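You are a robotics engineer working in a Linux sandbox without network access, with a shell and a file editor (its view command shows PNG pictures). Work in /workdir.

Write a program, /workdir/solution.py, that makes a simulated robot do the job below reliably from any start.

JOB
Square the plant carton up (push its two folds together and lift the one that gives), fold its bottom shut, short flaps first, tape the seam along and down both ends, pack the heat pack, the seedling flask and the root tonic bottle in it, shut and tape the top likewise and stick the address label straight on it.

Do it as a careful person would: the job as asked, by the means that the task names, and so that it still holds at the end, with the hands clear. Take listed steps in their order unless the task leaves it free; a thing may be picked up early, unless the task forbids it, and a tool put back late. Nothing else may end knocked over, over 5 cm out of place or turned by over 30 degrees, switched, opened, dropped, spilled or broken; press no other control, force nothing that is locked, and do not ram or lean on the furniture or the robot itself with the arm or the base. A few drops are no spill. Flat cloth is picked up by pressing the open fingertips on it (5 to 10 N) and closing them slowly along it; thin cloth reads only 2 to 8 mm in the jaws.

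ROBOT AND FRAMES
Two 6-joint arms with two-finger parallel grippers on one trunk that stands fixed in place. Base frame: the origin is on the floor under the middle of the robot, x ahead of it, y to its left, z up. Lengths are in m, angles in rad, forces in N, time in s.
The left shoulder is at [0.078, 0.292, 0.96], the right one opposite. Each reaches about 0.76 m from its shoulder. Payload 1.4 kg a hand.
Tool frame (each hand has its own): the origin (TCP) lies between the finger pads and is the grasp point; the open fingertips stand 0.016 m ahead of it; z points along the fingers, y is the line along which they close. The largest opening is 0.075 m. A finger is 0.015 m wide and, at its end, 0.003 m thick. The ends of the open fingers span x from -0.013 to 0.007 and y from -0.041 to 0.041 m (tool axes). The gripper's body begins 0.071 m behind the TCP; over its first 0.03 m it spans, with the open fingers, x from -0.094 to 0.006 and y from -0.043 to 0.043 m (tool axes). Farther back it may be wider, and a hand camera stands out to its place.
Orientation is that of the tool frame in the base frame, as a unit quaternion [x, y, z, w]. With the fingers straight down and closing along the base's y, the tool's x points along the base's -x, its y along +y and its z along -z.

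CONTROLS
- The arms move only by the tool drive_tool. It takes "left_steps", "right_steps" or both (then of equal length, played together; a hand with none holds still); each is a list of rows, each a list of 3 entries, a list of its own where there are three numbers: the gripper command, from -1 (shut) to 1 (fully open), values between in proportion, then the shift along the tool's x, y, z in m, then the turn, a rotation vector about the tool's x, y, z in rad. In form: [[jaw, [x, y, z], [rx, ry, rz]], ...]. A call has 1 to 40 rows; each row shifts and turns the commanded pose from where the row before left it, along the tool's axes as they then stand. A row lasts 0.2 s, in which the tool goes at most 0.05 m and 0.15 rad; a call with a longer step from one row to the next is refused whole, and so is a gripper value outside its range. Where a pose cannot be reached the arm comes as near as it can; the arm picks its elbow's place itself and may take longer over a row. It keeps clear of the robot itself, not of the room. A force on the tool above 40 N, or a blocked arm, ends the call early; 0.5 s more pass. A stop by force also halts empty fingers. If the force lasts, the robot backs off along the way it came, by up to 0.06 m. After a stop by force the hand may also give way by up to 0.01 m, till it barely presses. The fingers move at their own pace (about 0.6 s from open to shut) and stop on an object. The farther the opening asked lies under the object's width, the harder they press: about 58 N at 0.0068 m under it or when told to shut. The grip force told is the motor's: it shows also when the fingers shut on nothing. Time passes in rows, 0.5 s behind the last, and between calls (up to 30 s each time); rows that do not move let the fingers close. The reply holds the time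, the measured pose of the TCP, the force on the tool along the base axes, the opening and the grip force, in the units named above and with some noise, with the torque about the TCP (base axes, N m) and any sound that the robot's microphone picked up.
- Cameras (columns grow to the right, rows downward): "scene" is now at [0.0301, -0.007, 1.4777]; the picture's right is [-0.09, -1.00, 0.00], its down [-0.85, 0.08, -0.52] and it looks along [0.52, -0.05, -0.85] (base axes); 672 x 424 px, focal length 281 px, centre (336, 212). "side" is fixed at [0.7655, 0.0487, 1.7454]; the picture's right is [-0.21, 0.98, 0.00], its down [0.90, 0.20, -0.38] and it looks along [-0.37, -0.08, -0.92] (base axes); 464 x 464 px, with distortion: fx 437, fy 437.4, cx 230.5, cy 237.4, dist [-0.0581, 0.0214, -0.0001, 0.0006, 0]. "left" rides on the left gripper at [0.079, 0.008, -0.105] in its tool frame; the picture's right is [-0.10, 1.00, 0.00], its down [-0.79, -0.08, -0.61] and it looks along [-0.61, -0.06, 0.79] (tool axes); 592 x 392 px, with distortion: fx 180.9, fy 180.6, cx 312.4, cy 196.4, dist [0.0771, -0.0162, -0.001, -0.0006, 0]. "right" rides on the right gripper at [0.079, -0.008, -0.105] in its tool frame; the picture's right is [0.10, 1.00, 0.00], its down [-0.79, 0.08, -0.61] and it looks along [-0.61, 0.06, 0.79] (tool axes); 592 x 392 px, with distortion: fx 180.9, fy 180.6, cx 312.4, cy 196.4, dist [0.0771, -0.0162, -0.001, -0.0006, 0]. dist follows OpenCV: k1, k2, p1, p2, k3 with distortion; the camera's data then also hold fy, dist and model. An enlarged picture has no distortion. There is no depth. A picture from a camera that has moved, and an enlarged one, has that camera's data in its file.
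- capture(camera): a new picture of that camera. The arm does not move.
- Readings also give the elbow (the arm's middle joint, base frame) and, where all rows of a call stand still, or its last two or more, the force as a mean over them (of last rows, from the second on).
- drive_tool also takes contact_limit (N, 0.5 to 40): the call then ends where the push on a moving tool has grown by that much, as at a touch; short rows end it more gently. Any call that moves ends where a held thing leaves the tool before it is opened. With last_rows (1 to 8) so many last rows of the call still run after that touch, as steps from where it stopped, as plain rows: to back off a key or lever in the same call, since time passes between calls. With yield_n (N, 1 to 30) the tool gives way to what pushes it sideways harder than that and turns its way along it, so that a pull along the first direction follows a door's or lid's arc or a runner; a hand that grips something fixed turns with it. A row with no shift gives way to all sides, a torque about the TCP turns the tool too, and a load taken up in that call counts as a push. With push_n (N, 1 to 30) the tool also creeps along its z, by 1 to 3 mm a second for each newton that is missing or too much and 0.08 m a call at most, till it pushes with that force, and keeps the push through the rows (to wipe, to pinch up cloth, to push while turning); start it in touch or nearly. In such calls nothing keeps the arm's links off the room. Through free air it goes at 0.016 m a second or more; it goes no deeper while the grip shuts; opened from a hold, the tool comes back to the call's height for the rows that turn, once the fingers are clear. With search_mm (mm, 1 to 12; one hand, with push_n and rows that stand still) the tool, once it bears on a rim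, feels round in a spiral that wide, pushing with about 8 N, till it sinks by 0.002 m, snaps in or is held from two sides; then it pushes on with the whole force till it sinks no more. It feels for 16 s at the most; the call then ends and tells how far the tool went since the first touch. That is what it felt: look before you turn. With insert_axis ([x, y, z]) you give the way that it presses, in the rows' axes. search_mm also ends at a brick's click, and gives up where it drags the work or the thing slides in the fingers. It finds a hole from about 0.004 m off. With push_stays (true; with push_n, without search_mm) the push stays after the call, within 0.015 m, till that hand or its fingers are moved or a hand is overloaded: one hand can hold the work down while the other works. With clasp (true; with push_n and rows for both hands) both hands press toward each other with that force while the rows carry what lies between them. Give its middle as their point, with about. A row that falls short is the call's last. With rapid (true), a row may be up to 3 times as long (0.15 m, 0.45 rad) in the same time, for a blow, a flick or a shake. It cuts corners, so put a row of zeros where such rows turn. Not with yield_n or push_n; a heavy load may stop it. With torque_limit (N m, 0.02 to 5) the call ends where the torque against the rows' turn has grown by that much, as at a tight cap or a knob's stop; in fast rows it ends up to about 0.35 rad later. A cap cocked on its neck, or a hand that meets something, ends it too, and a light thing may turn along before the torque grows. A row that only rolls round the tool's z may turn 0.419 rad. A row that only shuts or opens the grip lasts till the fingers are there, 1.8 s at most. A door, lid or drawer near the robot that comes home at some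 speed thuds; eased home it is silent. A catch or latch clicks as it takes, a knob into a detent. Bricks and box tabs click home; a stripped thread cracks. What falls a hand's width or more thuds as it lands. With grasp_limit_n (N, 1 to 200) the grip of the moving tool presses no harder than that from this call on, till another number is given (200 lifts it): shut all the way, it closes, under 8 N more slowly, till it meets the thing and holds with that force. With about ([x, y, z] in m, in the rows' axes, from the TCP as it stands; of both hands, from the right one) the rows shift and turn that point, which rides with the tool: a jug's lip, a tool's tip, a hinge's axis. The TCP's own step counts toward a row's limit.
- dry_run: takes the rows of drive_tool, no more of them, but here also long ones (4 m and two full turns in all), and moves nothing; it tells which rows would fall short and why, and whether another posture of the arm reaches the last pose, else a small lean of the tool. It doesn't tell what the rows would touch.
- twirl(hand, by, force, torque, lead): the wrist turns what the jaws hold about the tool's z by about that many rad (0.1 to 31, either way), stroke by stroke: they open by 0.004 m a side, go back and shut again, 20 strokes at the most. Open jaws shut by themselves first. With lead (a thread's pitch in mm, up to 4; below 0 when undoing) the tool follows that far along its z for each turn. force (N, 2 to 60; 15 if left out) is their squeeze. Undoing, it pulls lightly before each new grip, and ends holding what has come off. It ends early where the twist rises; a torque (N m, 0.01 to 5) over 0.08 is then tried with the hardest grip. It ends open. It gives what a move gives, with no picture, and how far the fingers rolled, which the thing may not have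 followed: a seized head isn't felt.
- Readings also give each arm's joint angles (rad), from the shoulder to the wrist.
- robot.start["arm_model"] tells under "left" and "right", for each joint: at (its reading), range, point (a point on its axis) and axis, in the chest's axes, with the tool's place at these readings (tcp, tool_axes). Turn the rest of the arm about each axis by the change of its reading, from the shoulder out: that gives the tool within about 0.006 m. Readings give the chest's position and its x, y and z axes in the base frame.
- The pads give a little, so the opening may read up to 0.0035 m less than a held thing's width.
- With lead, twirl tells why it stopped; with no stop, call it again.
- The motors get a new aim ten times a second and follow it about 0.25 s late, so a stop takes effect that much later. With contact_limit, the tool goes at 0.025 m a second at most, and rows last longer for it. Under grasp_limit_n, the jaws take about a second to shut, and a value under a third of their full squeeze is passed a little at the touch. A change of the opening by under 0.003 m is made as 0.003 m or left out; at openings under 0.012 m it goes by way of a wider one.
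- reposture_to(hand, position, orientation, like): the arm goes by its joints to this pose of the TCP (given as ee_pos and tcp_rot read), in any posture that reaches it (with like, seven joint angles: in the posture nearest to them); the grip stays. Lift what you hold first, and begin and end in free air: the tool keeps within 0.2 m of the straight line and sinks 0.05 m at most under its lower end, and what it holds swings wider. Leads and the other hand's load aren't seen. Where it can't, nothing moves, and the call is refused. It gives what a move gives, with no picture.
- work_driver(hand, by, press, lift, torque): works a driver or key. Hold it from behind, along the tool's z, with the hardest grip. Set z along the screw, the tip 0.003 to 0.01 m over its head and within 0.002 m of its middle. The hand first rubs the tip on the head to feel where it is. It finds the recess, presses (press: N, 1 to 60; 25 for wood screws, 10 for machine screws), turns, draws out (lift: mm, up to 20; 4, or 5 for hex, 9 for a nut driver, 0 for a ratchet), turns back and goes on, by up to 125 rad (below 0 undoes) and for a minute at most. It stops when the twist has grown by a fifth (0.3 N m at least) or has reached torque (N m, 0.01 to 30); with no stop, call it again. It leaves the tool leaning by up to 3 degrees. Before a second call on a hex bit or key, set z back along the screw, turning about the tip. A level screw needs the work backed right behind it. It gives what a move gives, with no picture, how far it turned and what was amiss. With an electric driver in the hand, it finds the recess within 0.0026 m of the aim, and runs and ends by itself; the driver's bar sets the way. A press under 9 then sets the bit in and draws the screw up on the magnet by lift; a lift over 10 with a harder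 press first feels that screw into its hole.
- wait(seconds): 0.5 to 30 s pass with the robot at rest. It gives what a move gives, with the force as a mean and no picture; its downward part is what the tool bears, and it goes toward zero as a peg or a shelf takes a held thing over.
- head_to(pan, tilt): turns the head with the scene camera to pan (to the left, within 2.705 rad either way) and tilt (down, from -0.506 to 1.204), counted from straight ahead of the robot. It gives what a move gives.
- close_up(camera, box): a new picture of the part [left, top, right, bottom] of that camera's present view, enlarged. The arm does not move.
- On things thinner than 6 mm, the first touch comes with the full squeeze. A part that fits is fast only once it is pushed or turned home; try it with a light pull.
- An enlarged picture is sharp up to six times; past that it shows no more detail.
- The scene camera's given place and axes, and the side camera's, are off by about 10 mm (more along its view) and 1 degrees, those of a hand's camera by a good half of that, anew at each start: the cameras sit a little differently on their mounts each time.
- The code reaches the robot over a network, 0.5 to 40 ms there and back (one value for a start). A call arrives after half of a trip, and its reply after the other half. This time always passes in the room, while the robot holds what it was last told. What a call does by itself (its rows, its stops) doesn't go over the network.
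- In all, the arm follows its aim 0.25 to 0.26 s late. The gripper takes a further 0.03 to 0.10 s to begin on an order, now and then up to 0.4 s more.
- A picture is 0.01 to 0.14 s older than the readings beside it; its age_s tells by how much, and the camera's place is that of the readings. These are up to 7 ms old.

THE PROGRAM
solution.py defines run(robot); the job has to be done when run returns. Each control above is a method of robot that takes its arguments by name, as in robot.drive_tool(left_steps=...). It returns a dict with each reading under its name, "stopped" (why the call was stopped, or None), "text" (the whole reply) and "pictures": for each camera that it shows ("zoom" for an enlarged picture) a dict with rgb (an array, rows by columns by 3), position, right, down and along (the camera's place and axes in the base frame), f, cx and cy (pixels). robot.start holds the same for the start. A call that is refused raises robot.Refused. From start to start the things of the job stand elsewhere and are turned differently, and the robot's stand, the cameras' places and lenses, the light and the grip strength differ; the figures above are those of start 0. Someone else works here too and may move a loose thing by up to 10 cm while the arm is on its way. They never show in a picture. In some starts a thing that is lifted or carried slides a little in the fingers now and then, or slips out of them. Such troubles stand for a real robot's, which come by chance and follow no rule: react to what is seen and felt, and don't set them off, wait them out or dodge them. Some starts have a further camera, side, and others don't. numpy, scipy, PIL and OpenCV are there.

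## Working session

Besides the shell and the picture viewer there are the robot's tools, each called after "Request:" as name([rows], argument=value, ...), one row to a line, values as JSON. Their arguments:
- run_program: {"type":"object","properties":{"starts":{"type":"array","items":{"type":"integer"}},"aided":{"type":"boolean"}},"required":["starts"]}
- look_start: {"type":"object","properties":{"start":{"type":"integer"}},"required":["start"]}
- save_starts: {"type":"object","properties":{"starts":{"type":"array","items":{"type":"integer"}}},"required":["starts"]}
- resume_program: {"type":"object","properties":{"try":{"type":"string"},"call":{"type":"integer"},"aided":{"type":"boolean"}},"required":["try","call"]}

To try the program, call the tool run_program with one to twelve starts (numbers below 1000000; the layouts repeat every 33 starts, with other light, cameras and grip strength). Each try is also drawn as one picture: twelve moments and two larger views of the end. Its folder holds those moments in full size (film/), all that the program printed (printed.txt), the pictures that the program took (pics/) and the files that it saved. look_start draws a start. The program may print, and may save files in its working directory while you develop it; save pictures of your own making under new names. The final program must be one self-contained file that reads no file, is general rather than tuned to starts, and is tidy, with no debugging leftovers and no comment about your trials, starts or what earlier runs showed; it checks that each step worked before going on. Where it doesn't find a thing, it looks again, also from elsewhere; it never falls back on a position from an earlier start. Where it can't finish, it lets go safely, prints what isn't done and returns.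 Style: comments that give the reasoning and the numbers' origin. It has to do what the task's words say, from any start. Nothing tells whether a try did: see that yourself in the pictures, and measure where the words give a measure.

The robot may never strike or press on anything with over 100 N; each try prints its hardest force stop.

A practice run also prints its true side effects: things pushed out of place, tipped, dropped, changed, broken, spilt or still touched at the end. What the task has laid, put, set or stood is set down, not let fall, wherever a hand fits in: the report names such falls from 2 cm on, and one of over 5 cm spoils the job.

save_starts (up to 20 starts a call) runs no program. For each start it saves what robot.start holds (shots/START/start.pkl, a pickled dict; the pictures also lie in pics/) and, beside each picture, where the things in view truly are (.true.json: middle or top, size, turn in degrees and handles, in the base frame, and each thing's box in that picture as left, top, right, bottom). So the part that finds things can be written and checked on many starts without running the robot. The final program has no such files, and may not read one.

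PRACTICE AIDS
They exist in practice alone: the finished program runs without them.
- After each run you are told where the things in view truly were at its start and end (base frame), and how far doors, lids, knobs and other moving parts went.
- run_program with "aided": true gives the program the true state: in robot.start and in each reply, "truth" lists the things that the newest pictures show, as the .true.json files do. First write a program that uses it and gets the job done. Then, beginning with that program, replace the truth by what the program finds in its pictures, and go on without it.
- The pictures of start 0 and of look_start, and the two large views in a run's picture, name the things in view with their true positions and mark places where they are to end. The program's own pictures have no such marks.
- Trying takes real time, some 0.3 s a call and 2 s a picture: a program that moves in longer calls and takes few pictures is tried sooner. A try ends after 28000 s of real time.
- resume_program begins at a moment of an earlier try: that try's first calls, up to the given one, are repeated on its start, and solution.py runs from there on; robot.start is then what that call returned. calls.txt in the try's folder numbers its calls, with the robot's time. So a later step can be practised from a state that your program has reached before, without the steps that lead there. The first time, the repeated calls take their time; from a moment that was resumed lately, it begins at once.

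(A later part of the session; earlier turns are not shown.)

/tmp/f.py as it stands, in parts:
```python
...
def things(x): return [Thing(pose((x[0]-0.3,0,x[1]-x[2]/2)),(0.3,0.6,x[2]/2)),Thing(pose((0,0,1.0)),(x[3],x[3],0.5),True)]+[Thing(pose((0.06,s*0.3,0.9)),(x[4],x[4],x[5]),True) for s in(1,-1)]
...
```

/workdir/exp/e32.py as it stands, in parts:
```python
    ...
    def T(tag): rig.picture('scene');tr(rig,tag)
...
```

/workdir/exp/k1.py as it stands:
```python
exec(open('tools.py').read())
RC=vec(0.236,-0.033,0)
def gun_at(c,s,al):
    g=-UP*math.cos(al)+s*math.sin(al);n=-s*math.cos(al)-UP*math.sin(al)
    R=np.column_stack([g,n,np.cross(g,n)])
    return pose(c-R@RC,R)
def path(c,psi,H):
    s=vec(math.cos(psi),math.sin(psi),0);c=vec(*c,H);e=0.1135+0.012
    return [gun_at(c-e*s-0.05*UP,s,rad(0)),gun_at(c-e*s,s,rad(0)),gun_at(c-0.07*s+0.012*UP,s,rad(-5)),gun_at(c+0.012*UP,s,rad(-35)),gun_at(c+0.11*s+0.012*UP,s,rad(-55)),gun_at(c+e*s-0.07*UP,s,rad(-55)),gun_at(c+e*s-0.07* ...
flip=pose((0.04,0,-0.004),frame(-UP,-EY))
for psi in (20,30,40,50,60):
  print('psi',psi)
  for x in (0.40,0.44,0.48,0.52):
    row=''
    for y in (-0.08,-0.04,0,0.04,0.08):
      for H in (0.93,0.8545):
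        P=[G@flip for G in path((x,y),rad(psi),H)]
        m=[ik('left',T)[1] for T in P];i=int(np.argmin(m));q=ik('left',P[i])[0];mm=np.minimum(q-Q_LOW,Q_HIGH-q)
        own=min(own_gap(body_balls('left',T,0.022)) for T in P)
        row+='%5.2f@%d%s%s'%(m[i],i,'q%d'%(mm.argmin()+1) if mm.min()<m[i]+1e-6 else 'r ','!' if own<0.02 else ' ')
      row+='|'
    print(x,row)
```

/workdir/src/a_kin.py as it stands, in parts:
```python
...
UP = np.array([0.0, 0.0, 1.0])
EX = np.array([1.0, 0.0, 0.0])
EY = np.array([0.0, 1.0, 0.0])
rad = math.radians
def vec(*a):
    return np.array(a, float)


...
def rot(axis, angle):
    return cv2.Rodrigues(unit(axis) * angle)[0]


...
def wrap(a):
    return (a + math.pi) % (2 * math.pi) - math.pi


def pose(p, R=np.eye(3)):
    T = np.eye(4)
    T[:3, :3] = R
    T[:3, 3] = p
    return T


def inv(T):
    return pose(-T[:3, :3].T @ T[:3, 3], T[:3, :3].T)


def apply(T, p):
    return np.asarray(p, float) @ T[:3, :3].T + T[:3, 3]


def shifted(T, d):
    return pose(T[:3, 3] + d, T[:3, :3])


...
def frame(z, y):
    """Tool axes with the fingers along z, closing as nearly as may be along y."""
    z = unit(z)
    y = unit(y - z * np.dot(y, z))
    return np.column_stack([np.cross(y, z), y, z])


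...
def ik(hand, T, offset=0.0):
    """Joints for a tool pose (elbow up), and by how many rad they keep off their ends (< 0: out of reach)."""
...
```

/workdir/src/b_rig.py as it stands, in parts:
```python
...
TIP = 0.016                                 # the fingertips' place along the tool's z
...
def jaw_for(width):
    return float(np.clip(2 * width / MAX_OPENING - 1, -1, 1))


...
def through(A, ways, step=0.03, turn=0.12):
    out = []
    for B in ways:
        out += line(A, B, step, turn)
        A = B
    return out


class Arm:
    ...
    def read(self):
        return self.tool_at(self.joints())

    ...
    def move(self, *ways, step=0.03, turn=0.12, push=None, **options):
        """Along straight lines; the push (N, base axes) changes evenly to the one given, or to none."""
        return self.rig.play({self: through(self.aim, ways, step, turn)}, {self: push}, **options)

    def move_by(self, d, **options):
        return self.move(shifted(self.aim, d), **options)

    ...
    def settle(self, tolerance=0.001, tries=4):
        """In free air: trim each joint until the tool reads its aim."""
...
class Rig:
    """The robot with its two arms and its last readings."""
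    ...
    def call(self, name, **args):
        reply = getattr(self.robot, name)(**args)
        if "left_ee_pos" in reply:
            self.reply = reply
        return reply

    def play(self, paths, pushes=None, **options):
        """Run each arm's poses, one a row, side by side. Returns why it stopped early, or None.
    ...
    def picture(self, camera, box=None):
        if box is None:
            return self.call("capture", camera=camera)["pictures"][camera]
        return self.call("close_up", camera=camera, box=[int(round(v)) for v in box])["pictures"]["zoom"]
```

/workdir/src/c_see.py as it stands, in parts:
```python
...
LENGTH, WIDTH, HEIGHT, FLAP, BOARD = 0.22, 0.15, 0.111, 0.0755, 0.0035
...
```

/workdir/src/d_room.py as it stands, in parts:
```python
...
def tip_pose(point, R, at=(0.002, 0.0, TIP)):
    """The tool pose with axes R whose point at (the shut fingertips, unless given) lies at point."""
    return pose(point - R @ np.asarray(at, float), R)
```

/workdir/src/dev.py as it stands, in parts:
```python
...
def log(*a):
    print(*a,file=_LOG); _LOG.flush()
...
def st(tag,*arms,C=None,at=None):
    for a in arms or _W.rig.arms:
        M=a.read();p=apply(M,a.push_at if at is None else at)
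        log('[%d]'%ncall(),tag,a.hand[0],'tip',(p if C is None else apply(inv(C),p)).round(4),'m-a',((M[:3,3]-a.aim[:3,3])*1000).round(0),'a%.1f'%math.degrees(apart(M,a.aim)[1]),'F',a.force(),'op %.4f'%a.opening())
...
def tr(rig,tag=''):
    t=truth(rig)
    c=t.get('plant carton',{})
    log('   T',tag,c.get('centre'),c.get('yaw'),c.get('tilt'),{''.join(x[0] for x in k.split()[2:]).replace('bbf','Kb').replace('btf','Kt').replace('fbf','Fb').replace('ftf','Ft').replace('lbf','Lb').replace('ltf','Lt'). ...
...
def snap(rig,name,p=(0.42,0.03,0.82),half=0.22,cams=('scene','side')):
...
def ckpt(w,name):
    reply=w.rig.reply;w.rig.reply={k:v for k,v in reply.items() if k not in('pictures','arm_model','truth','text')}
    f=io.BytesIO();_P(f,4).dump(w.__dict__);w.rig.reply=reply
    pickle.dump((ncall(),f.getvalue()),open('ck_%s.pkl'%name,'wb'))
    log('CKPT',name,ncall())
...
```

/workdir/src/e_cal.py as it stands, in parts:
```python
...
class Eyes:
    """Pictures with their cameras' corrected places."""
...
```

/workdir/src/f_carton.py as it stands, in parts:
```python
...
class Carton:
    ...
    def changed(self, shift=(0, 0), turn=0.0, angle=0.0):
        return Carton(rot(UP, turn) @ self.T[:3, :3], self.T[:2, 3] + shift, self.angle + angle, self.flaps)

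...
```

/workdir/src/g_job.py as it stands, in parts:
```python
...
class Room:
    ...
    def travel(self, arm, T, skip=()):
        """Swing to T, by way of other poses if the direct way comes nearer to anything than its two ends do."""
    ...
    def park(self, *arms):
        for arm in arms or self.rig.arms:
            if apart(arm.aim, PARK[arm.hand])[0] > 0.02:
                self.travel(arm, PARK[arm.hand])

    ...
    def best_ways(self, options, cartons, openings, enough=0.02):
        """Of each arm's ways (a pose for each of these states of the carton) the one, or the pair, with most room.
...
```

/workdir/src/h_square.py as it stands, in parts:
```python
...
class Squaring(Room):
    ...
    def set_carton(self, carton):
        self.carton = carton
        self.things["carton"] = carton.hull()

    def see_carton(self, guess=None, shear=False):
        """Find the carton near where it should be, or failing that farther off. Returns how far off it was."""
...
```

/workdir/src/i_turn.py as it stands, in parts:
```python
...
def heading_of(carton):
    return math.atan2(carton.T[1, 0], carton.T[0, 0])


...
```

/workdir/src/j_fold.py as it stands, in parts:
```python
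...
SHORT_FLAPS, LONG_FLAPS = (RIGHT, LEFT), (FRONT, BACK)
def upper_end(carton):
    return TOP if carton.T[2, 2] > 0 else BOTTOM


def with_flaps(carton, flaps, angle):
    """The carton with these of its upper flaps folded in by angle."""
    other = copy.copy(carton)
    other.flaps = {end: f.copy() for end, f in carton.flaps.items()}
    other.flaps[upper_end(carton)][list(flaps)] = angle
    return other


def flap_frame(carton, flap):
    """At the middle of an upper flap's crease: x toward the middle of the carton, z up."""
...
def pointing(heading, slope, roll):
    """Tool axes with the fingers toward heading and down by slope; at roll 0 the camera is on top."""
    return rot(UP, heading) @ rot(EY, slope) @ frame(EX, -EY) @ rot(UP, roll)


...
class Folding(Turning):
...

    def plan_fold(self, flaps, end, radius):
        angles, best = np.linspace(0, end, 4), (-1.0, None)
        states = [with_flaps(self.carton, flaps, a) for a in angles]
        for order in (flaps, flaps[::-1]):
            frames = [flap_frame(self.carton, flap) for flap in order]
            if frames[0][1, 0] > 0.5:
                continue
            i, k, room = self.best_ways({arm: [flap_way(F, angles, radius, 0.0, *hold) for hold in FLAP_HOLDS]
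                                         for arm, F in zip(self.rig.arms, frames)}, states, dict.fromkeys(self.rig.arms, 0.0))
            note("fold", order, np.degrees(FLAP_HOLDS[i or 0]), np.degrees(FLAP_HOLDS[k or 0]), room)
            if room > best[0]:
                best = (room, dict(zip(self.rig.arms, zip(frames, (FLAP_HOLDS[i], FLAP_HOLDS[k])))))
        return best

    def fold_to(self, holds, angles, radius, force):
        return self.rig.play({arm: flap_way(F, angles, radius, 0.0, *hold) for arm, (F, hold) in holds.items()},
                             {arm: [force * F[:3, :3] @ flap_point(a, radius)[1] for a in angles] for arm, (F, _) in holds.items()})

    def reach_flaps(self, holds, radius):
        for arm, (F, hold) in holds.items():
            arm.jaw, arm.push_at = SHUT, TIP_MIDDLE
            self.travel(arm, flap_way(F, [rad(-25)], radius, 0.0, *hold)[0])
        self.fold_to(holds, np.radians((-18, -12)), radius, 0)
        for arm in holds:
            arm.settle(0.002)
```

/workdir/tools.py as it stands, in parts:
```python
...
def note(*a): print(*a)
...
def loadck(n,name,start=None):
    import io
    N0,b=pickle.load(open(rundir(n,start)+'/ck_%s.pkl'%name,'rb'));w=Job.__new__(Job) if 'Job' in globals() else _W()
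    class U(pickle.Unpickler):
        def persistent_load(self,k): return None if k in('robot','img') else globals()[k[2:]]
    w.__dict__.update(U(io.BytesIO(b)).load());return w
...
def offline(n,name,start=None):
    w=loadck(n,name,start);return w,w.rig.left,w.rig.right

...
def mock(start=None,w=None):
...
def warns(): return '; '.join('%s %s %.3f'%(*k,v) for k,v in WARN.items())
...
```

```bash
cd /workdir; (sed '/^for psi in/,$d' exp/k1.py; sed '1d;/^for psi in/,$d' exp/k2.py) > exp/k0.py; sed -i "1s/.*/exec(open('exp\/k0.py').read())/" exp/k3.py; python3 exp/k3.py
```

```text
30 0.42 0.93  |b0 m0.65  17 t0.06 h65 s60 r0 arm5 fing |b15 m0.62  17 t0.06 h65 s60 r0 arm6 gun2 |b30 m0.61  13 t0.09 h65 s45 r0 arm8 gun1
30 0.42 0.8545  |b0 m0.48  17 t0.06 h65 s60 r0 arm5 gun1 |b15 m0.44  17 t0.06 h65 s60 r0 arm7 gun0 |b30 m0.29  15 t0.03 h55 s45 r180 arm8 gun0
30 0.46 0.93  |b0 m0.73  13 t0.09 h65 s45 r0 arm7 gun21 |b15 m0.68  15 t0.06 h65 s60 r0 arm6 fing |b30 m0.64  13 t0.06 h65 s45 r0 arm8 gun0
30 0.46 0.8545  |b0 m0.54  22 t0.06 h65 s60 r0 arm5 gun0 |b15 m0.46  16 t0.06 h65 s60 r0 arm7 gun0 |b30 m0.30  13 t0.06 h65 s45 r0 arm8 gun0
30 0.5 0.93  |b0 m0.83   8 t0.03 h65 s45 r0 fing gun49 |b15 m0.75   8 t0.03 h65 s45 r0 fing gun49 |b30 m0.68   8 t0.03 h65 s45 r0 fing gun49
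30 0.5 0.8545  |b0 m0.56  13 t0.06 h65 s45 r0 arm6 gun24 |b15 m0.47  13 t0.06 h65 s45 r0 arm6 fing |b30 m0.33   8 t0.03 h65 s45 r0 fing gun49
40 0.42 0.93  |b0 m0.76   8 t0.03 h65 s45 r0 fing gun49 |b15 m0.79   3 t0.03 h65 s45 r0 arm6 gun0 |b30 m0.71 -16 t0.03 h55 s30 r0 arm8 gun0
40 0.42 0.8545  |b0 m0.55  13 t0.06 h65 s45 r0 arm6 gun2 |b15 m0.49   1 t0.03 h65 s45 r0 arm7 gun0 |b30 m0.39 -11 t0.03 h40 s45 r180 arm8 gun0
40 0.46 0.93  |b0 m0.83  -1 t0.03 h65 s45 r0 arm6 gun24 |b15 m0.83  -6 t0.03 h65 s45 r0 arm6 fing |b30 m0.71 -16 t0.03 h65 s30 r0 arm8 gun1
40 0.46 0.8545  |b0 m0.56   8 t0.03 h65 s45 r0 fing gun49 |b15 m0.50  -3 t0.03 h65 s45 r0 arm7 gun0 |b30 m0.40 -19 t0.03 h40 s60 r0 arm5 gun0
40 0.5 0.93  |b0 m0.91  -9 t0.03 h55 s45 r0 arm5 gun24 |b15 m0.84 -10 t0.03 h55 s45 r0 arm6 gun1 |b30 m0.73 -27 t0.03 h65 s30 r0 arm7 gun21
40 0.5 0.8545  |b0 m0.59  -3 t0.06 h55 s45 r0 arm5 fing |b15 m0.53 -10 t0.03 h65 s45 r0 arm6 fing |b30 m0.43 -21 t0.03 h65 s30 r0 arm8 gun0
50 0.42 0.93  |b0 m0.89 -13 t0.03 h55 s45 r0 arm5 fing |b15 m0.86 -23 t0.03 h65 s30 r0 arm7 gun2 |b30 m0.78 -42 t0.06 h0 s45 r180 arm5 fing
50 0.42 0.8545  |b0 m0.58  -4 t0.03 h65 s45 r0 arm6 gun0 |b15 m0.56 -26 t0.03 h65 s30 r0 arm7 gun0 |b30 m0.50 -20 t0.03 h25 s45 r180 arm5 gun0
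50 0.46 0.93  |b0 m0.91 -23 t0.03 h40 s45 r0 arm4 fing |b15 m0.87 -29 t0.03 h55 s30 r0 arm6 gun2 |b30 m0.79 -47 t0.03 h65 s30 r0 arm7 gun21
50 0.46 0.8545  |b0 m0.60 -15 t0.03 h55 s45 r0 arm5 fing |b15 m0.58 -30 t0.03 h55 s30 r0 arm6 gun0 |b30 m0.52 -28 t0.03 h25 s45 r180 arm5 fing
50 0.5 0.93  |b0 m0.93 -29 t0.03 h40 s45 r0 arm4 gun27 |b15 m0.89 -35 t0.03 h40 s30 r0 arm5 gun1 |b30 m0.81 -49 t0.09 h40 s45 r180 arm6 fing
50 0.5 0.8545  |b0 m0.63 -27 t0.03 h40 s45 r0 arm4 fing |b15 m0.61 -33 t0.03 h55 s30 r0 arm6 gun2 |b30 m0.55 -40 t0.03 h25 s45 r180 arm5 fing
```

```bash
cd /workdir; sed -n 1,60p src/h_square.py; python3 - <<'E'
import re
s=open('src/j_fold.py').read()
s=s.replace('''    def plan_fold(self''','''    def slide_carton(self, xy, heading):
        """Slide and turn the standing carton by one of its upright flaps."""
        carton, best = self.carton, (-1.0,)
        shift, turn = np.asarray(xy) - carton.T[:2, 3], wrap(2 * (heading - heading_of(carton))) / 2
        way = [carton.changed(s * shift, s * turn) for s in np.linspace(0, 1, 13)]
        grips = [inv(carton.T) @ flap_frame(carton, flap) @ pose((0, along, FLAP - 0.012), pointing(side, rad(slope), roll))
                 for along in (0, -0.04, 0.04) for slope in (60, 45, 80, 30) for flap in range(4) for side in (-math.pi / 2, math.pi / 2)
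                 for roll in (0, math.pi) if carton.flaps[upper_end(carton)][flap] < 0.1]
        for arm in self.rig.arms:
            i, room = self.best_ways({arm: [[c.T @ grip for c in way[::4]] for grip in grips]}, way[::4], {arm: 0.05})
            best = max(best, (room, arm, grips[i]), key=lambda b: b[0])
        room, arm, grip = best
        note("slide", arm.hand, room, grip)
        arm.jaw = jaw_for(0.05)
        self.travel(arm, shifted(carton.T @ grip, 0.05 * UP))
        arm.move(carton.T @ grip)
        arm.settle(0.002)
        note("pinch", arm.grip(jaw_for(0.0015), 10), self.rig.reply[arm.hand + "_gripper_force"])
        self.rig.play({arm: through(arm.aim, [c.T @ grip for c in way[1:]], 0.012, 0.06)})
        arm.settle(0.002)
        arm.grip(jaw_for(0.05))
        arm.move_by(0.05 * UP)
        self.set_carton(way[-1])

    def plan_fold(self''')
open('src/j_fold.py','w').write(s)
E
cat > exp/k4.py <<'E'
exec(open('tools.py').read())
w,L,R=offline(57,'short');mock(w=w)
w.set_carton(with_flaps(w.carton,SHORT_FLAPS,rad(68)))
print({k:t.T[:3,3].round(3) for k,t in w.things.items()})
w.slide_carton((0.45,0.0),rad(30));w.park()
print(w.plan_fold(LONG_FLAPS,rad(90),0.06)[0])
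c=w.carton
for psi in (30,40,50):
    w.set_carton(with_flaps(c,SHORT_FLAPS,0).changed(turn=rad(psi-30)));print(psi,w.plan_fold(SHORT_FLAPS,rad(110),0.06)[0])
    w.set_carton(c.changed(turn=rad(psi-30)));print(psi,w.plan_fold(LONG_FLAPS,rad(90),0.06)[0])
print('\n'.join(NOTES),warns())
E
python3 exp/k4.py
```

```text
# ------------------------------------------------------------ squaring it up

ITEMS = ("flask", "bottle", "heat pack")
FLAT_ANGLE = rad(2)
ENTRY_X = 0.374         # from here on the left wrist clears the platform with the fingers as low as 33 degrees
FAR_LIMIT = 0.645       # the leaflet's foot begins behind this
OVERBEND = rad(137)     # as far as the walls go
TIP_MIDDLE = vec(0.002, 0, TIP)
OUTER_TIP = vec(0.002, -MAX_OPENING / 2, TIP)       # the tip of the right hand's right finger
UPPER_EDGE = vec(0.002, 0.003, TIP)                 # of the shut fingertips
LOWER_EDGE = vec(0.002, -0.003, TIP)
PIN = 18
SET_TIME = 6            # s that a crease is held bent, for it takes its set slowly
DEBUG = None
LEANS = np.radians((35, 27, 20, 12))                # the more the lifting finger leans, the less it needs friction


def rest_angle(bent):
    """Where the walls come to rest after they were bent this far."""
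    return bent - rad(44) - rad(11) * math.cos(bent - rad(44))


def lifting_pose(C, angle, lean, pitch, off=0.0, x=-0.11):
    """The right hand with its outer finger against the right fold, as the right wall stands at this angle.

    The fold rests on the pad at first, the tip just under it; later the tip bears on the wall's face.
    """
    s = min(1.0, angle / rad(50))
    reach = 0.148 + off - (0.005 * math.tan(lean)) * (1 - s) - 0.008 * s
    lean += s * (LEANS[0] - lean)
    point = (x, -0.035 - reach * math.cos(angle) - 0.003 * math.sin(angle), 0.002 + reach * math.sin(angle) * (1 - 0.2 * (1 - s)))
    return tip_pose(apply(C, point), C[:3, :3] @ rot(EY, -pitch + s * (pitch - 0.2)) @ rot(EX, lean) @ frame(-UP, EY), OUTER_TIP)


class Squaring(Room):
    """The steps that turn the flat carton into a square tube."""

    def set_carton(self, carton):
        self.carton = carton
        self.things["carton"] = carton.hull()

    def see_carton(self, guess=None, shear=False):
        """Find the carton near where it should be, or failing that farther off. Returns how far off it was."""
        guess = guess or self.carton
        for far in (False, True):
            view = self.eyes.close(guess.plates().reshape(-1, 3), margin=0.45 if far else 0.2)
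            carton, fill = fit_carton(view, self.hiding(), guess, shear, far)
            off = np.abs(carton.plates() - guess.plates()).max()
            note("carton", far, carton.T[:3, 3], math.degrees(carton.angle), "fill %.3f off %.4f" % (fill, off))
            if fill > 0.9 and (far or off < 0.04):
                self.set_carton(carton)
                return off
        raise Failed("the carton is not to be seen")

    def flat_goal(self, now):
        """Where the flat carton leaves room for both hands, with the way there pushing least aside."""
        prints = {name: t.footprint() for name, t in self.things.items() if name not in ("carton", "label")}
        far = max(FAR_LIMIT, corners(flat_pose(*now), FLAT_HALF)[:, 0].max())
{'heat pack': array([0.599, 0.22 , 0.751]), 'flask': array([0.448, 0.237, 0.779]), 'bottle': array([0.717, 0.217, 0.781]), 'label': array([ 0.591, -0.26 ,  0.815]), 'gun': array([0.523, 0.373, 0.769]), 'feeder': array([ 0.611, -0.276,  0.778]), 'carton': array([ 0.482, -0.001,  0.871])}
0.005850070871441797
30 -0.0035794717642725904
30 0.005850070871441797
40 0.0025652683079054822
40 0.005850070871441539
50 0.0025652683079037232
50 0.0030286101336978143
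slide right 0.02 [[-0.866 -0.     0.5    0.   ]
 [ 0.    -1.    -0.    -0.077]
 [ 0.5   -0.     0.866 -0.119]
 [ 0.     0.     0.     1.   ]]
pinch 0.002 37.1
fold (0, 2) [  0.  40. 180.] [-60.  55. -90.] 0.006
fold (1, 3) [-30.  55. 180.] [-85.  55.  90.] -0.112
fold (3, 1) [ 85.  55. 180.] [  0.  55. 180.] -0.004
fold (0, 2) [  0.  40. 180.] [-60.  55. -90.] 0.006
fold (3, 1) [ 85.  55. 180.] [  0.  55. 180.] 0.003
fold (0, 2) [  0.  40. 180.] [-60.  55. -90.] 0.006
fold (3, 1) [ 85.  55. 180.] [  0.  55. 180.] 0.003
fold (0, 2) [  0.  40. 180.] [-85.  55. -90.] 0.003 slide_carton:73 right margin 0.025
```

```bash
cd /workdir; cat > exp/e33.py <<'E'
def main(w):
    rig,eyes=w.rig,w.eyes
    L,R=arms=rig.arms
    def T(tag): rig.picture('scene');tr(rig,tag)
    w.set_carton(with_flaps(w.carton,SHORT_FLAPS,rad(68)))
    w.slide_carton((0.45,0.0),rad(30));T('slid');w.park();w.see_carton();snap(rig,'slid',p=(0.45,0,0.9));ckpt(w,'slid')
    r=0.052
    room,holds=w.plan_fold(LONG_FLAPS,rad(90),r)
    w.reach_flaps(holds,r);snap(rig,'at',p=(0.45,0,0.9))
    a0=-10
    for a,f in ((45,2),(70,3),(90,4),(95,6)):
        w.fold_to(holds,np.radians(np.arange(a0,a+1,5)),r,f);T('at %d'%a);st('');a0=a
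    snap(rig,'f90',p=(0.45,0,0.9))
    rig.call('wait',seconds=6);T('held')
    w.fold_to(holds,np.radians(np.arange(90,20,-10)),r,0);T('off')
    w.park();snap(rig,'long',p=(0.45,0,0.9));tr(rig);ckpt(w,'long')
E
./mk exp/e33.py 57 short
```

```text
resume try runs/057_start17 call 214
```

Request:
resume_program(try="runs/057_start17", call=214, aided=true)

```text
start 17: the program ran to its end; ended at 485 s after 37 calls; force stops 0; side effects: none; picture: runs/058_start17/film.png
truly, at the start (base frame, m): plant carton middle [0.467, 0.049, 0.742], turned -86.0 degrees; heat pack middle [0.593, 0.217, 0.751], turned 60.0 degrees; plant carton inside top [0.418, 0.046, 0.818], turned -86.0 degrees; seedling flask middle [0.442, 0.234, 0.779], turned 173.0 degrees; root tonic bottle middle [0.711, 0.214, 0.781], turned 143.0 degrees; address label middle [0.585, -0.263, 0.815], turned -128.0 degrees; plant carton back bottom flap middle [0.383, -0.106, 0.751], turned to 0.0 degrees (shut 90.0, open 0.0); plant carton front bottom flap middle [0.374, 0.044, 0.742], turned to 0.0 degrees (shut 90.0, open 0.0); plant carton left bottom flap middle [0.375, 0.079, 0.748], turned to 0.0 degrees (shut 90.0, open 0.0); plant carton back wall middle [0.477, -0.1, 0.751], turned to 178.0 degrees (shut 90.0, open 0.0); plant carton left wall middle [0.465, 0.085, 0.748], turned to 2.0 degrees (shut 90.0, open 0.0); plant carton back top flap middle [0.57, -0.094, 0.751], turned to 0.0 degrees (shut 90.0, open 0.0); plant carton front top flap middle [0.561, 0.055, 0.742], turned to 0.0 degrees (shut 90.0, open 0.0); plant carton left top flap middle [0.555, 0.09, 0.748], turned to 0.0 degrees (shut 90.0, open 0.0); green tape gun middle [0.517, 0.37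, 0.769], turned 1.0 degrees
truly, at the end (base frame, m): plant carton middle [0.393, 0.078, 0.871], turned -153.0 degrees; heat pack middle [0.593, 0.226, 0.751], turned 62.0 degrees; plant carton inside top [0.428, 0.009, 0.921], turned -153.0 degrees; seedling flask middle [0.442, 0.234, 0.779], turned 173.0 degrees; root tonic bottle middle [0.711, 0.214, 0.781], turned 143.0 degrees; address label middle [0.585, -0.263, 0.815], turned -128.0 degrees; pot deck middle [0.518, -0.595, 0.754], turned -2.0 degrees; parts block middle [0.408, -0.82, 0.748], turned -90.0 degrees; green tape gun middle [0.517, 0.37, 0.769], turned 1.0 degrees; level float middle [0.408, -0.863, 0.789], turned -90.0 degrees
truly, parts that move: plant carton back bottom flap turns from 90 (shut) to 0 (open) degrees: 0 at the start, -1.2 to 7.6 on the way, 2 at the end; plant carton front bottom flap turns from 90 (shut) to 0 (open) degrees: 0 at the start, -0.2 to 6.5 on the way, 1.5 at the end; plant carton left bottom flap turns from 90 (shut) to 0 (open) degrees: 0 at the start, 0 to 113.5 on the way, 66.8 at the end; plant carton back wall turns from 90 (shut) to 0 (open) degrees: 178 at the start, 90.2 to 178 on the way, 91.6 at the end; plant carton left wall turns from 90 (shut) to 0 (open) degrees: 2 at the start, 2 to 89.8 on the way, 88.4 at the end; plant carton back top flap turns from 90 (shut) to 0 (open) degrees: 0 at the start, 0 to 4.6 on the way, 1 at the end; plant carton front top flap turns from 90 (shut) to 0 (open) degrees: 0 at the start, -3.5 to 0.6 on the way, -0.1 at the end; plant carton left top flap turns from 90 (shut) to 0 (open) degrees: 0 at the start, 0 to 0 on the way, 0 at the end
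```

```bash
cd /workdir; R=$(./last); cut -c1-190 $R/log.txt; ./mont 2 700 $R/s_*.png
```

```text
[214] slide right 0.02 [[-0.866  -0.      0.5     0.    ]
 [ 0.     -1.     -0.     -0.0767]
 [ 0.5    -0.      0.866  -0.119 ]
 [ 0.      0.      0.      1.    ]]
[218] pinch 0.0031 13.2
   T slid [0.404, 0.062, 0.871] -150.0 90 {'Kb': -1.1, 'bw': 91.5, 'Fb': -0.1, 'Ft': 0.4, 'Lb': 67.1, 'Lt': 0.0, 'lw': 88.5, 'Rb': 69.2, 'Rt': -0.0, 'rw': 88.5}
[224] carton False [ 0.4494 -0.0037  0.871 ] 89.99470929910474 fill 0.953 off 0.0044
CKPT slid 226
[226] fold (0, 2) [  0.  40. 180.] [-30.  40. 180.] 0.007572156302989302
   T at 45 [0.405, 0.05, 0.871] -146.0 90 {'Kb': 7.1, 'Kt': 1.3, 'bw': 90.2, 'Fb': 6.5, 'Ft': 0.5, 'Lb': 67.2, 'Lt': 0.0, 'lw': 89.8, 'Rb': 69.1, 'rw': 89.8}
[235]  l tip [0.412  0.0558 0.9384] m-a [-16.  22. -25.] a8.3 F [-8.3  9.5 -1. ] op 0.0000
[235]  r tip [ 0.5042 -0.0696  0.9669] m-a [ 32. -29.   3.] a8.5 F [ 9.  -7.1  4.8] op 0.0000
   T at 70 [0.405, 0.049, 0.871] -146.0 90 {'Kb': 7.3, 'Kt': 1.1, 'bw': 90.2, 'Fb': 4.9, 'Ft': 0.3, 'Lb': 67.3, 'Lt': 0.0, 'lw': 89.8, 'Rb': 69.2, 'rw': 89.8}
[237]  l tip [0.4095 0.0548 0.921 ] m-a [-24.  32. -23.] a10.9 F [-5.3  9.9  9.6] op 0.0000
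[237]  r tip [ 0.5095 -0.0672  0.9551] m-a [ 43. -38.  10.] a11.0 F [ 11.2 -10.1   7.8] op 0.0000
   T at 90 [0.411, 0.042, 0.871] -142.0 90 {'Kb': 7.4, 'Kt': 3.2, 'bw': 90.2, 'Fb': 2.9, 'Ft': -2.0, 'Lb': 67.4, 'Lt': 0.0, 'lw': 89.8, 'Rb': 69.3, 'rw': 89.8}
[239]  l tip [0.4172 0.0493 0.9196] m-a [-19.  30.  -7.] a8.5 F [-6.1 11.3 17.1] op 0.0000
[239]  r tip [ 0.5268 -0.0674  0.953 ] m-a [ 61. -41.  25.] a14.4 F [  8.2 -12.7  14.8] op 0.0000
   T at 95 [0.412, 0.041, 0.871] -142.0 90 {'Kb': 7.4, 'Kt': 4.3, 'bw': 90.2, 'Fb': 2.3, 'Ft': -3.2, 'Lb': 67.5, 'Lt': 0.0, 'lw': 89.8, 'Rb': 69.3, 'rw': 89.8}
[241]  l tip [0.4178 0.0486 0.919 ] m-a [-19.  29.  -3.] a8.2 F [-8.6 12.4 18.9] op 0.0000
[241]  r tip [ 0.5286 -0.0688  0.9518] m-a [ 63. -43.  28.] a15.1 F [  6.3 -12.4  14.8] op 0.0000
   T held [0.413, 0.04, 0.871] -142.0 90 {'Kb': 7.6, 'Kt': 4.6, 'bw': 90.2, 'Fb': 2.2, 'Ft': -3.5, 'Lb': 68.0, 'Lt': 0.0, 'lw': 89.8, 'Rb': 69.8, 'rw': 89.8}
   T off [0.39, 0.05, 0.892] -144.0 92 {'Kb': 7.3, 'Kt': 1.0, 'bw': 90.2, 'Fb': 2.0, 'Ft': -0.1, 'Lb': 68.1, 'Lt': 0.0, 'lw': 89.8, 'Rb': 69.8, 'rw': 89.8}
   T  [0.393, 0.078, 0.871] -153.0 90 {}
CKPT long 251
```

View /tmp/a.png

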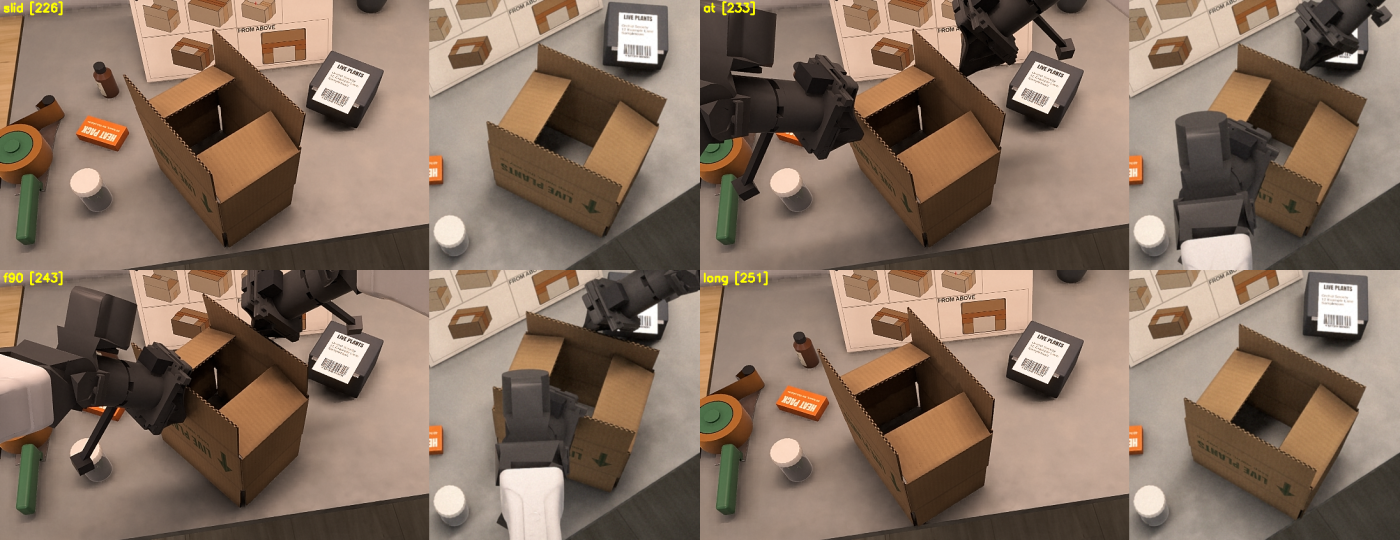

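```bash
cd /workdir
cat > exp/e34.py <<'E'
def main(w):
    rig,eyes=w.rig,w.eyes
    L,R=arms=rig.arms
    def T(tag): rig.picture('scene');tr(rig,tag)
    w.set_carton(with_flaps(w.carton,SHORT_FLAPS,rad(68)))
    F=min((flap_frame(w.carton,f) for f in SHORT_FLAPS),key=lambda F:F[1,3])
    Rr=F[:3,:3]@rot(EY,-rad(15))@frame(-UP,EX)
    log(Rr)
    def at(d,op): return pose(apply(F,(op/2-0.003,0.03,-d))-TIP*Rr[:,2],Rr)
    R.jaw=jaw_for(0.05)
    w.travel(R,at(-0.08,0.05));R.move(at(-0.03,0.05));R.settle();snap(rig,'at',p=(0.48,0,0.9))
    R.move(at(0.035,0.05),step=0.008,push=-3*UP);T('down');st('',R);snap(rig,'down',p=(0.48,0,0.9))
    for op in (0.04,0.03,0.022,0.016):
        R.jaw=jaw_for(op);R.move(at(0.035,op),push=-2*UP);R.move(R.aim,push=-2*UP);T(op);st(rig.reply['right_gripper_force'],R)
    snap(rig,'shut',p=(0.48,0,0.9))
    rig.call('wait',seconds=6);T('held')
    R.jaw=jaw_for(0.05);R.move(at(0.035,0.05));R.move(at(-0.08,0.05));T('off');snap(rig,'off',p=(0.48,0,0.9))
E
./mk exp/e34.py 57 short
```

```text
resume try runs/057_start17 call 214
```

Request:
resume_program(try="runs/057_start17", call=214, aided=true)

```text
start 17: the program ran to its end; ended at 420 s after 0 calls; force stops 0; side effects: none; picture: runs/059_start17/film.png
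truly, at the start (base frame, m): plant carton middle [0.467, 0.049, 0.742], turned -86.0 degrees; heat pack middle [0.593, 0.217, 0.751], turned 60.0 degrees; plant carton inside top [0.418, 0.046, 0.818], turned -86.0 degrees; seedling flask middle [0.442, 0.234, 0.779], turned 173.0 degrees; root tonic bottle middle [0.711, 0.214, 0.781], turned 143.0 degrees; address label middle [0.585, -0.263, 0.815], turned -128.0 degrees; plant carton back bottom flap middle [0.383, -0.106, 0.751], turned to 0.0 degrees (shut 90.0, open 0.0); plant carton front bottom flap middle [0.374, 0.044, 0.742], turned to 0.0 degrees (shut 90.0, open 0.0); plant carton left bottom flap middle [0.375, 0.079, 0.748], turned to 0.0 degrees (shut 90.0, open 0.0); plant carton back wall middle [0.477, -0.1, 0.751], turned to 178.0 degrees (shut 90.0, open 0.0); plant carton left wall middle [0.465, 0.085, 0.748], turned to 2.0 degrees (shut 90.0, open 0.0); plant carton back top flap middle [0.57, -0.094, 0.751], turned to 0.0 degrees (shut 90.0, open 0.0); plant carton front top flap middle [0.561, 0.055, 0.742], turned to 0.0 degrees (shut 90.0, open 0.0); plant carton left top flap middle [0.555, 0.09, 0.748], turned to 0.0 degrees (shut 90.0, open 0.0); green tape gun middle [0.517, 0.37, 0.769], turned 1.0 degrees
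truly, at the end (base frame, m): plant carton middle [0.396, -0.003, 0.871], turned -90.0 degrees; heat pack middle [0.593, 0.226, 0.751], turned 62.0 degrees; plant carton inside top [0.472, -0.003, 0.921], turned -90.0 degrees; seedling flask middle [0.442, 0.234, 0.779], turned 173.0 degrees; root tonic bottle middle [0.711, 0.214, 0.781], turned 143.0 degrees; address label middle [0.585, -0.263, 0.815], turned -128.0 degrees; pot deck middle [0.518, -0.595, 0.754], turned -2.0 degrees; parts block middle [0.408, -0.82, 0.748], turned -90.0 degrees; green tape gun middle [0.517, 0.37, 0.769], turned 1.0 degrees; level float middle [0.408, -0.863, 0.789], turned -90.0 degrees
truly, parts that move: plant carton back bottom flap turns from 90 (shut) to 0 (open) degrees: 0 at the start, 0 to 0 on the way, 0 at the end; plant carton front bottom flap turns from 90 (shut) to 0 (open) degrees: 0 at the start, 0 to 0 on the way, 0 at the end; plant carton left bottom flap turns from 90 (shut) to 0 (open) degrees: 0 at the start, 0 to 0 on the way, 0 at the end; plant carton back wall turns from 90 (shut) to 0 (open) degrees: 178 at the start, 178 to 178 on the way, 178 at the end; plant carton left wall turns from 90 (shut) to 0 (open) degrees: 2 at the start, 2 to 2 on the way, 2 at the end; plant carton back top flap turns from 90 (shut) to 0 (open) degrees: 0 at the start, 0 to 0 on the way, 0 at the end; plant carton front top flap turns from 90 (shut) to 0 (open) degrees: 0 at the start, 0 to 0 on the way, 0 at the end; plant carton left top flap turns from 90 (shut) to 0 (open) degrees: 0 at the start, 0 to 0 on the way, 0 at the end
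EXC ^^^^^^^^^^^^^^^^^^
  File "solution.py", line 993, in travel
    raise Failed("the %s arm cannot reach where it has to go" % arm.hand)
<run_path>.Failed: the right arm cannot reach where it has to go
```

```bash
cd /workdir; R=$(./last); cut -c1-190 $R/log.txt; ./mont 2 700 $R/s_*.png
```

```text
[[-1.      0.0049  0.0013]
 [ 0.0051  0.9659  0.2588]
 [ 0.      0.2588 -0.9659]]
Traceback (most recent call last):
  File "solution.py", line 1632, in run
    try: main(w)
         ~~~~^^^
  File "solution.py", line 1664, in main
    w.travel(R,at(-0.08,0.05));R.move(at(-0.03,0.05));R.settle();snap(rig,'at',p=(0.48,0,0.9))
    ~~~~~~~~^^^^^^^^^^^^^^^^^^
  File "solution.py", line 993, in travel
    raise Failed("the %s arm cannot reach where it has to go" % arm.hand)
<run_path>.Failed: the right arm cannot reach where it has to go
[ WARN:0@0.016] global loadsave.cpp:275 findDecoder imread_('/workdir/runs/059_start17/s_*.png'): can't open/read file: check file path/integrity
Traceback (most recent call last):
  File "/workdir/./mont", line 6, in <module>
    im=cv2.imread(f);im=cv2.resize(im,(W,im.shape[0]*W//im.shape[1]),interpolation=cv2.INTER_AREA)
                                         ^^^^^^^^
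AttributeError: 'NoneType' object has no attribute 'shape'
```

View /tmp/a.png

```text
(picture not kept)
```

```bash
cd /workdir; cat > mockrun <<'E'
#!/usr/bin/env python3
"""./mockrun exp/X.py RUN ckpt : run an experiment on the mock"""
import sys
exec(open('/workdir/tools.py').read())
w=loadck(int(sys.argv[2]),sys.argv[3]);mock(w=w)
def _no(*a,**k): pass
snap=tr=st=ckpt=cheat=_no;log=print
Rig.picture=_no
Eyes.look=_no
MOCK=True
exec(open(sys.argv[1]).read())
try: main(w)
finally: print('\n'.join(NOTES));print('WARN',warns(),'rows',w.rig.rows)
E
chmod +x mockrun; sed -i 's/rot(EY,-rad(15))/rot(EY,-rad(25))/; s/at(-0.08,0.05)/at(-0.05,0.05)/g' exp/e34.py; ./mockrun exp/e34.py 57 short 2>&1 | tail -5; ./mk exp/e34.py 57 short
```

```text
[[-1.      0.0046  0.0022]
 [ 0.0051  0.9063  0.4226]
 [ 0.      0.4226 -0.9063]]

WARN  rows 78
resume try runs/057_start17 call 214
```

Request:
resume_program(try="runs/057_start17", call=214, aided=true)

```text
start 17: the program ran to its end; ended at 444 s after 29 calls; force stops 0; side effects: none; picture: runs/060_start17/film.png
truly, at the start (base frame, m): plant carton middle [0.467, 0.049, 0.742], turned -86.0 degrees; heat pack middle [0.593, 0.217, 0.751], turned 60.0 degrees; plant carton inside top [0.418, 0.046, 0.818], turned -86.0 degrees; seedling flask middle [0.442, 0.234, 0.779], turned 173.0 degrees; root tonic bottle middle [0.711, 0.214, 0.781], turned 143.0 degrees; address label middle [0.585, -0.263, 0.815], turned -128.0 degrees; plant carton back bottom flap middle [0.383, -0.106, 0.751], turned to 0.0 degrees (shut 90.0, open 0.0); plant carton front bottom flap middle [0.374, 0.044, 0.742], turned to 0.0 degrees (shut 90.0, open 0.0); plant carton left bottom flap middle [0.375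, 0.079, 0.748], turned to 0.0 degrees (shut 90.0, open 0.0); plant carton back wall middle [0.477, -0.1, 0.751], turned to 178.0 degrees (shut 90.0, open 0.0); plant carton left wall middle [0.465, 0.085, 0.748], turned to 2.0 degrees (shut 90.0, open 0.0); plant carton back top flap middle [0.57, -0.094, 0.751], turned to 0.0 degrees (shut 90.0, open 0.0); plant carton front top flap middle [0.561, 0.055, 0.742], turned to 0.0 degrees (shut 90.0, open 0.0); plant carton left top flap middle [0.555, 0.09, 0.748], turned to 0.0 degrees (shut 90.0, open 0.0); green tape gun middle [0.517, 0.37, 0.769], turned 1.0 degrees
truly, at the end (base frame, m): plant carton middle [0.401, 0.037, 0.871], turned -91.0 degrees; heat pack middle [0.593, 0.226, 0.751], turned 62.0 degrees; plant carton inside top [0.478, 0.035, 0.921], turned -91.0 degrees; seedling flask middle [0.442, 0.234, 0.779], turned 173.0 degrees; root tonic bottle middle [0.711, 0.214, 0.781], turned 143.0 degrees; address label middle [0.585, -0.263, 0.815], turned -128.0 degrees; plant carton right bottom flap middle [0.478, -0.044, 0.937], turned to 69.3 degrees (shut 90.0, open 0.0); plant carton right wall middle [0.476, -0.08, 0.871], turned to 87.4 degrees (shut 90.0, open 0.0); plant carton front bottom flap middle [0.401, 0.037, 0.965], turned to -0.0 degrees (shut 90.0, open 0.0); plant carton back bottom flap middle [0.555, 0.027, 0.965], turned to -1.1 degrees (shut 90.0, open 0.0); plant carton back wall middle [0.555, 0.027, 0.871], turned to 92.6 degrees (shut 90.0, open 0.0); plant carton right top flap middle [0.476, -0.08, 0.782], turned to -0.0 degrees (shut 90.0, open 0.0); plant carton left bottom flap middle [0.478, 0.109, 0.938], turned to 67.1 degrees (shut 90.0, open 0.0); plant carton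 front top flap middle [0.401, 0.037, 0.778], turned to 0.1 degrees (shut 90.0, open 0.0); plant carton back top flap middle [0.554, 0.027, 0.778], turned to 0.4 degrees (shut 90.0, open 0.0); plant carton left wall middle [0.48, 0.144, 0.871], turned to 87.4 degrees (shut 90.0, open 0.0)
truly, parts that move: plant carton back bottom flap turns from 90 (shut) to 0 (open) degrees: 0 at the start, -1.1 to 0 on the way, -1.1 at the end; plant carton front bottom flap turns from 90 (shut) to 0 (open) degrees: 0 at the start, 0 to 0 on the way, -0 at the end; plant carton left bottom flap turns from 90 (shut) to 0 (open) degrees: 0 at the start, 0 to 67.2 on the way, 67.1 at the end; plant carton back wall turns from 90 (shut) to 0 (open) degrees: 178 at the start, 91.5 to 178 on the way, 92.6 at the end; plant carton left wall turns from 90 (shut) to 0 (open) degrees: 2 at the start, 2 to 88.5 on the way, 87.4 at the end; plant carton back top flap turns from 90 (shut) to 0 (open) degrees: 0 at the start, 0 to 1.3 on the way, 0.4 at the end; plant carton front top flap turns from 90 (shut) to 0 (open) degrees: 0 at the start, 0 to 1.1 on the way, 0.1 at the end; plant carton left top flap turns from 90 (shut) to 0 (open) degrees: 0 at the start, 0 to 0 on the way, 0 at the end
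```

```bash
cd /workdir; R=$(./last); cut -c1-190 $R/log.txt; ./mont 2 700 $R/s_*.png
```

```text
[[-1.      0.0046  0.0022]
 [ 0.0051  0.9063  0.4226]
 [ 0.      0.4226 -0.9063]]
   T down [0.396, -0.001, 0.871] -90.0 90 {'Kb': -1.1, 'Kt': 1.0, 'bw': 92.0, 'Fb': 0.0, 'Ft': 0.7, 'Lb': 67.1, 'Lt': 0.0, 'lw': 88.0, 'Rb': 69.3, 'Rt': -0.0}
[220]  r tip [ 0.4495 -0.0911  0.9311] m-a [-0. -2. 43.] a3.4 F [ 4.5 -4.4 22.4] op 0.0493
   T 0.04 [0.396, 0.004, 0.871] -90.0 90 {'Kb': -1.1, 'Kt': 1.0, 'bw': 92.8, 'Fb': -0.0, 'Ft': 0.7, 'Lb': 67.1, 'Lt': 0.0, 'lw': 87.2, 'Rb': 69.2, 'Rt': -0.0}
[225] 0.0 r tip [ 0.4496 -0.0916  0.9299] m-a [-0.  3. 41.] a4.4 F [ 2.7 -2.1 16.4] op 0.0398
   T 0.03 [0.396, 0.008, 0.871] -90.0 90 {'Kb': -1.1, 'Kt': 0.7, 'bw': 92.8, 'Fb': -0.0, 'Ft': 0.9, 'Lb': 67.1, 'Lt': 0.0, 'lw': 87.2, 'Rb': 69.2, 'Rt': -0.0}
[228] 0.1 r tip [ 0.449  -0.0926  0.9275] m-a [-1.  7. 39.] a4.5 F [ 4.2  0.1 14.5] op 0.0292
   T 0.022 [0.396, 0.011, 0.871] -90.0 90 {'Kb': -1.1, 'Kt': 0.6, 'bw': 92.8, 'Fb': -0.0, 'Ft': 0.9, 'Lb': 67.1, 'Lt': 0.0, 'lw': 87.2, 'Rb': 69.2, 'Rt': -0.0}
[231] 0.1 r tip [ 0.4492 -0.0943  0.9256] m-a [-1.  9. 37.] a4.9 F [ 2.5  0.3 12.8] op 0.0218
   T 0.016 [0.397, 0.012, 0.872] -91.0 90 {'Kb': -1.1, 'Kt': 0.4, 'bw': 92.6, 'Fb': -0.0, 'Ft': 1.1, 'Lb': 67.1, 'Lt': 0.0, 'lw': 87.4, 'Rb': 87.3, 'Rt': -0.0}
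[234] 2.6 r tip [ 0.4485 -0.0977  0.9186] m-a [-1.  8. 30.] a4.5 F [0.7 0.7 8.2] op 0.0163
   T held [0.396, 0.013, 0.872] -91.0 90 {'Kb': -1.1, 'Kt': 0.4, 'bw': 92.6, 'Fb': -0.0, 'Ft': 1.1, 'Lb': 67.1, 'lw': 87.4, 'Rb': 89.9, 'Rt': -0.0, 'rw': 87.4}
   T off [0.401, 0.037, 0.871] -91.0 90 {'Kb': -1.1, 'Kt': 0.4, 'bw': 92.6, 'Fb': -0.0, 'Ft': 0.1, 'Lb': 67.1, 'lw': 87.4, 'Rb': 69.3, 'Rt': -0.0, 'rw': 87.4}
```

View /tmp/a.png

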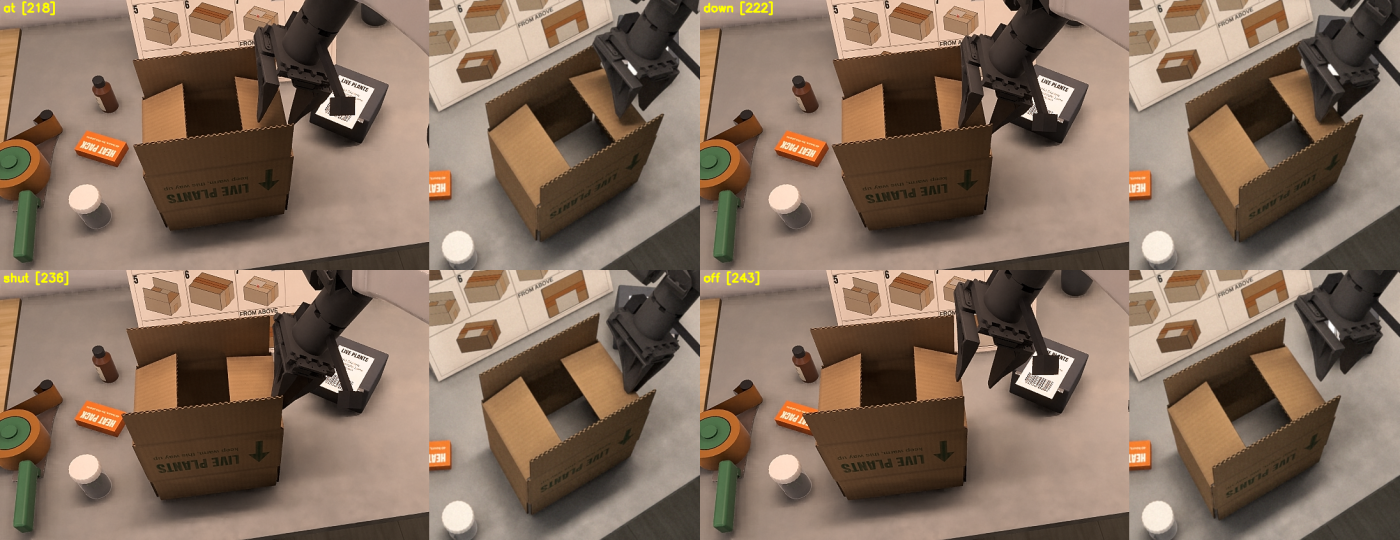

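```bash
cd /workdir; sed -i 's/rot(EY,-rad(25))/rot(EY,-rad(8))/; s/at(-0.05,0.05)/at(-0.04,0.05)/g; s/op\/2-0.003/op\/2-0.006/' exp/e34.py; ./mockrun exp/e34.py 57 short 2>&1 | tail -2; ./mk exp/e34.py 57 short
```

```text
    raise Failed("the %s arm cannot reach where it has to go" % arm.hand)
Failed: the right arm cannot reach where it has to go
resume try runs/057_start17 call 214
```

```bash
cd /workdir; python3 - <<'E'
exec(open('tools.py').read())
print('max slope of the fingers (tip at r,z), camera natural / camera sideways')
for z in (1.02,0.98,0.94,0.90,0.86,0.82,0.78):
    row=''
    for r in (0.3,0.35,0.4,0.45,0.5,0.55,0.6,0.65):
        o=[]
        for roll in (180,90):
            ok=[s for s in range(0,130,2) if ik('right',tip_pose(vec(0.06+r,-0.3,z),pointing(0,rad(s),rad(roll))))[1]>0.08]
            o.append(max(ok,default=-1))
        row+=' %3d/%3d '%tuple(o)
    print(z,row)
E
```

```text
max slope of the fingers (tip at r,z), camera natural / camera sideways
1.02   82/ 84   80/ 82   76/ 80   70/ 76   60/ 70   52/ 62   42/ 52   32/ 42 
0.98   90/ 92   86/ 90   82/ 86   76/ 82   66/ 76   56/ 66   48/ 56   38/ 46 
0.94   98/100   94/ 96   88/ 92   82/ 88   72/ 82   60/ 70   50/ 60   40/ 50 
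0.9  106/108  100/104   94/ 98   86/ 92   76/ 86   64/ 74   54/ 64   44/ 54 
0.86  114/116  106/110   98/104   90/ 96   78/ 88   68/ 78   58/ 66   46/ 56 
0.82  118/122  110/114  102/108   92/100   80/ 90   70/ 80   60/ 68   48/ 58 
0.78  122/126  114/118  106/112   94/104   82/ 92   72/ 82   60/ 70   50/ 58 
```

```bash
cd /workdir; sed -i 's/Rr=F\[:3,:3\]@/Rr=rot(EY,-rad(17))@F[:3,:3]@/; s/,0.03,-d/,0.015,-d/' exp/e34.py; ./mockrun exp/e34.py 57 short 2>&1 | tail -5; ./mk exp/e34.py 57 short
```

```text
[[-0.9563 -0.0359  0.2902]
 [ 0.0051  0.9903  0.1392]
 [-0.2924  0.1346 -0.9468]]

WARN  rows 79
resume try runs/057_start17 call 214
```

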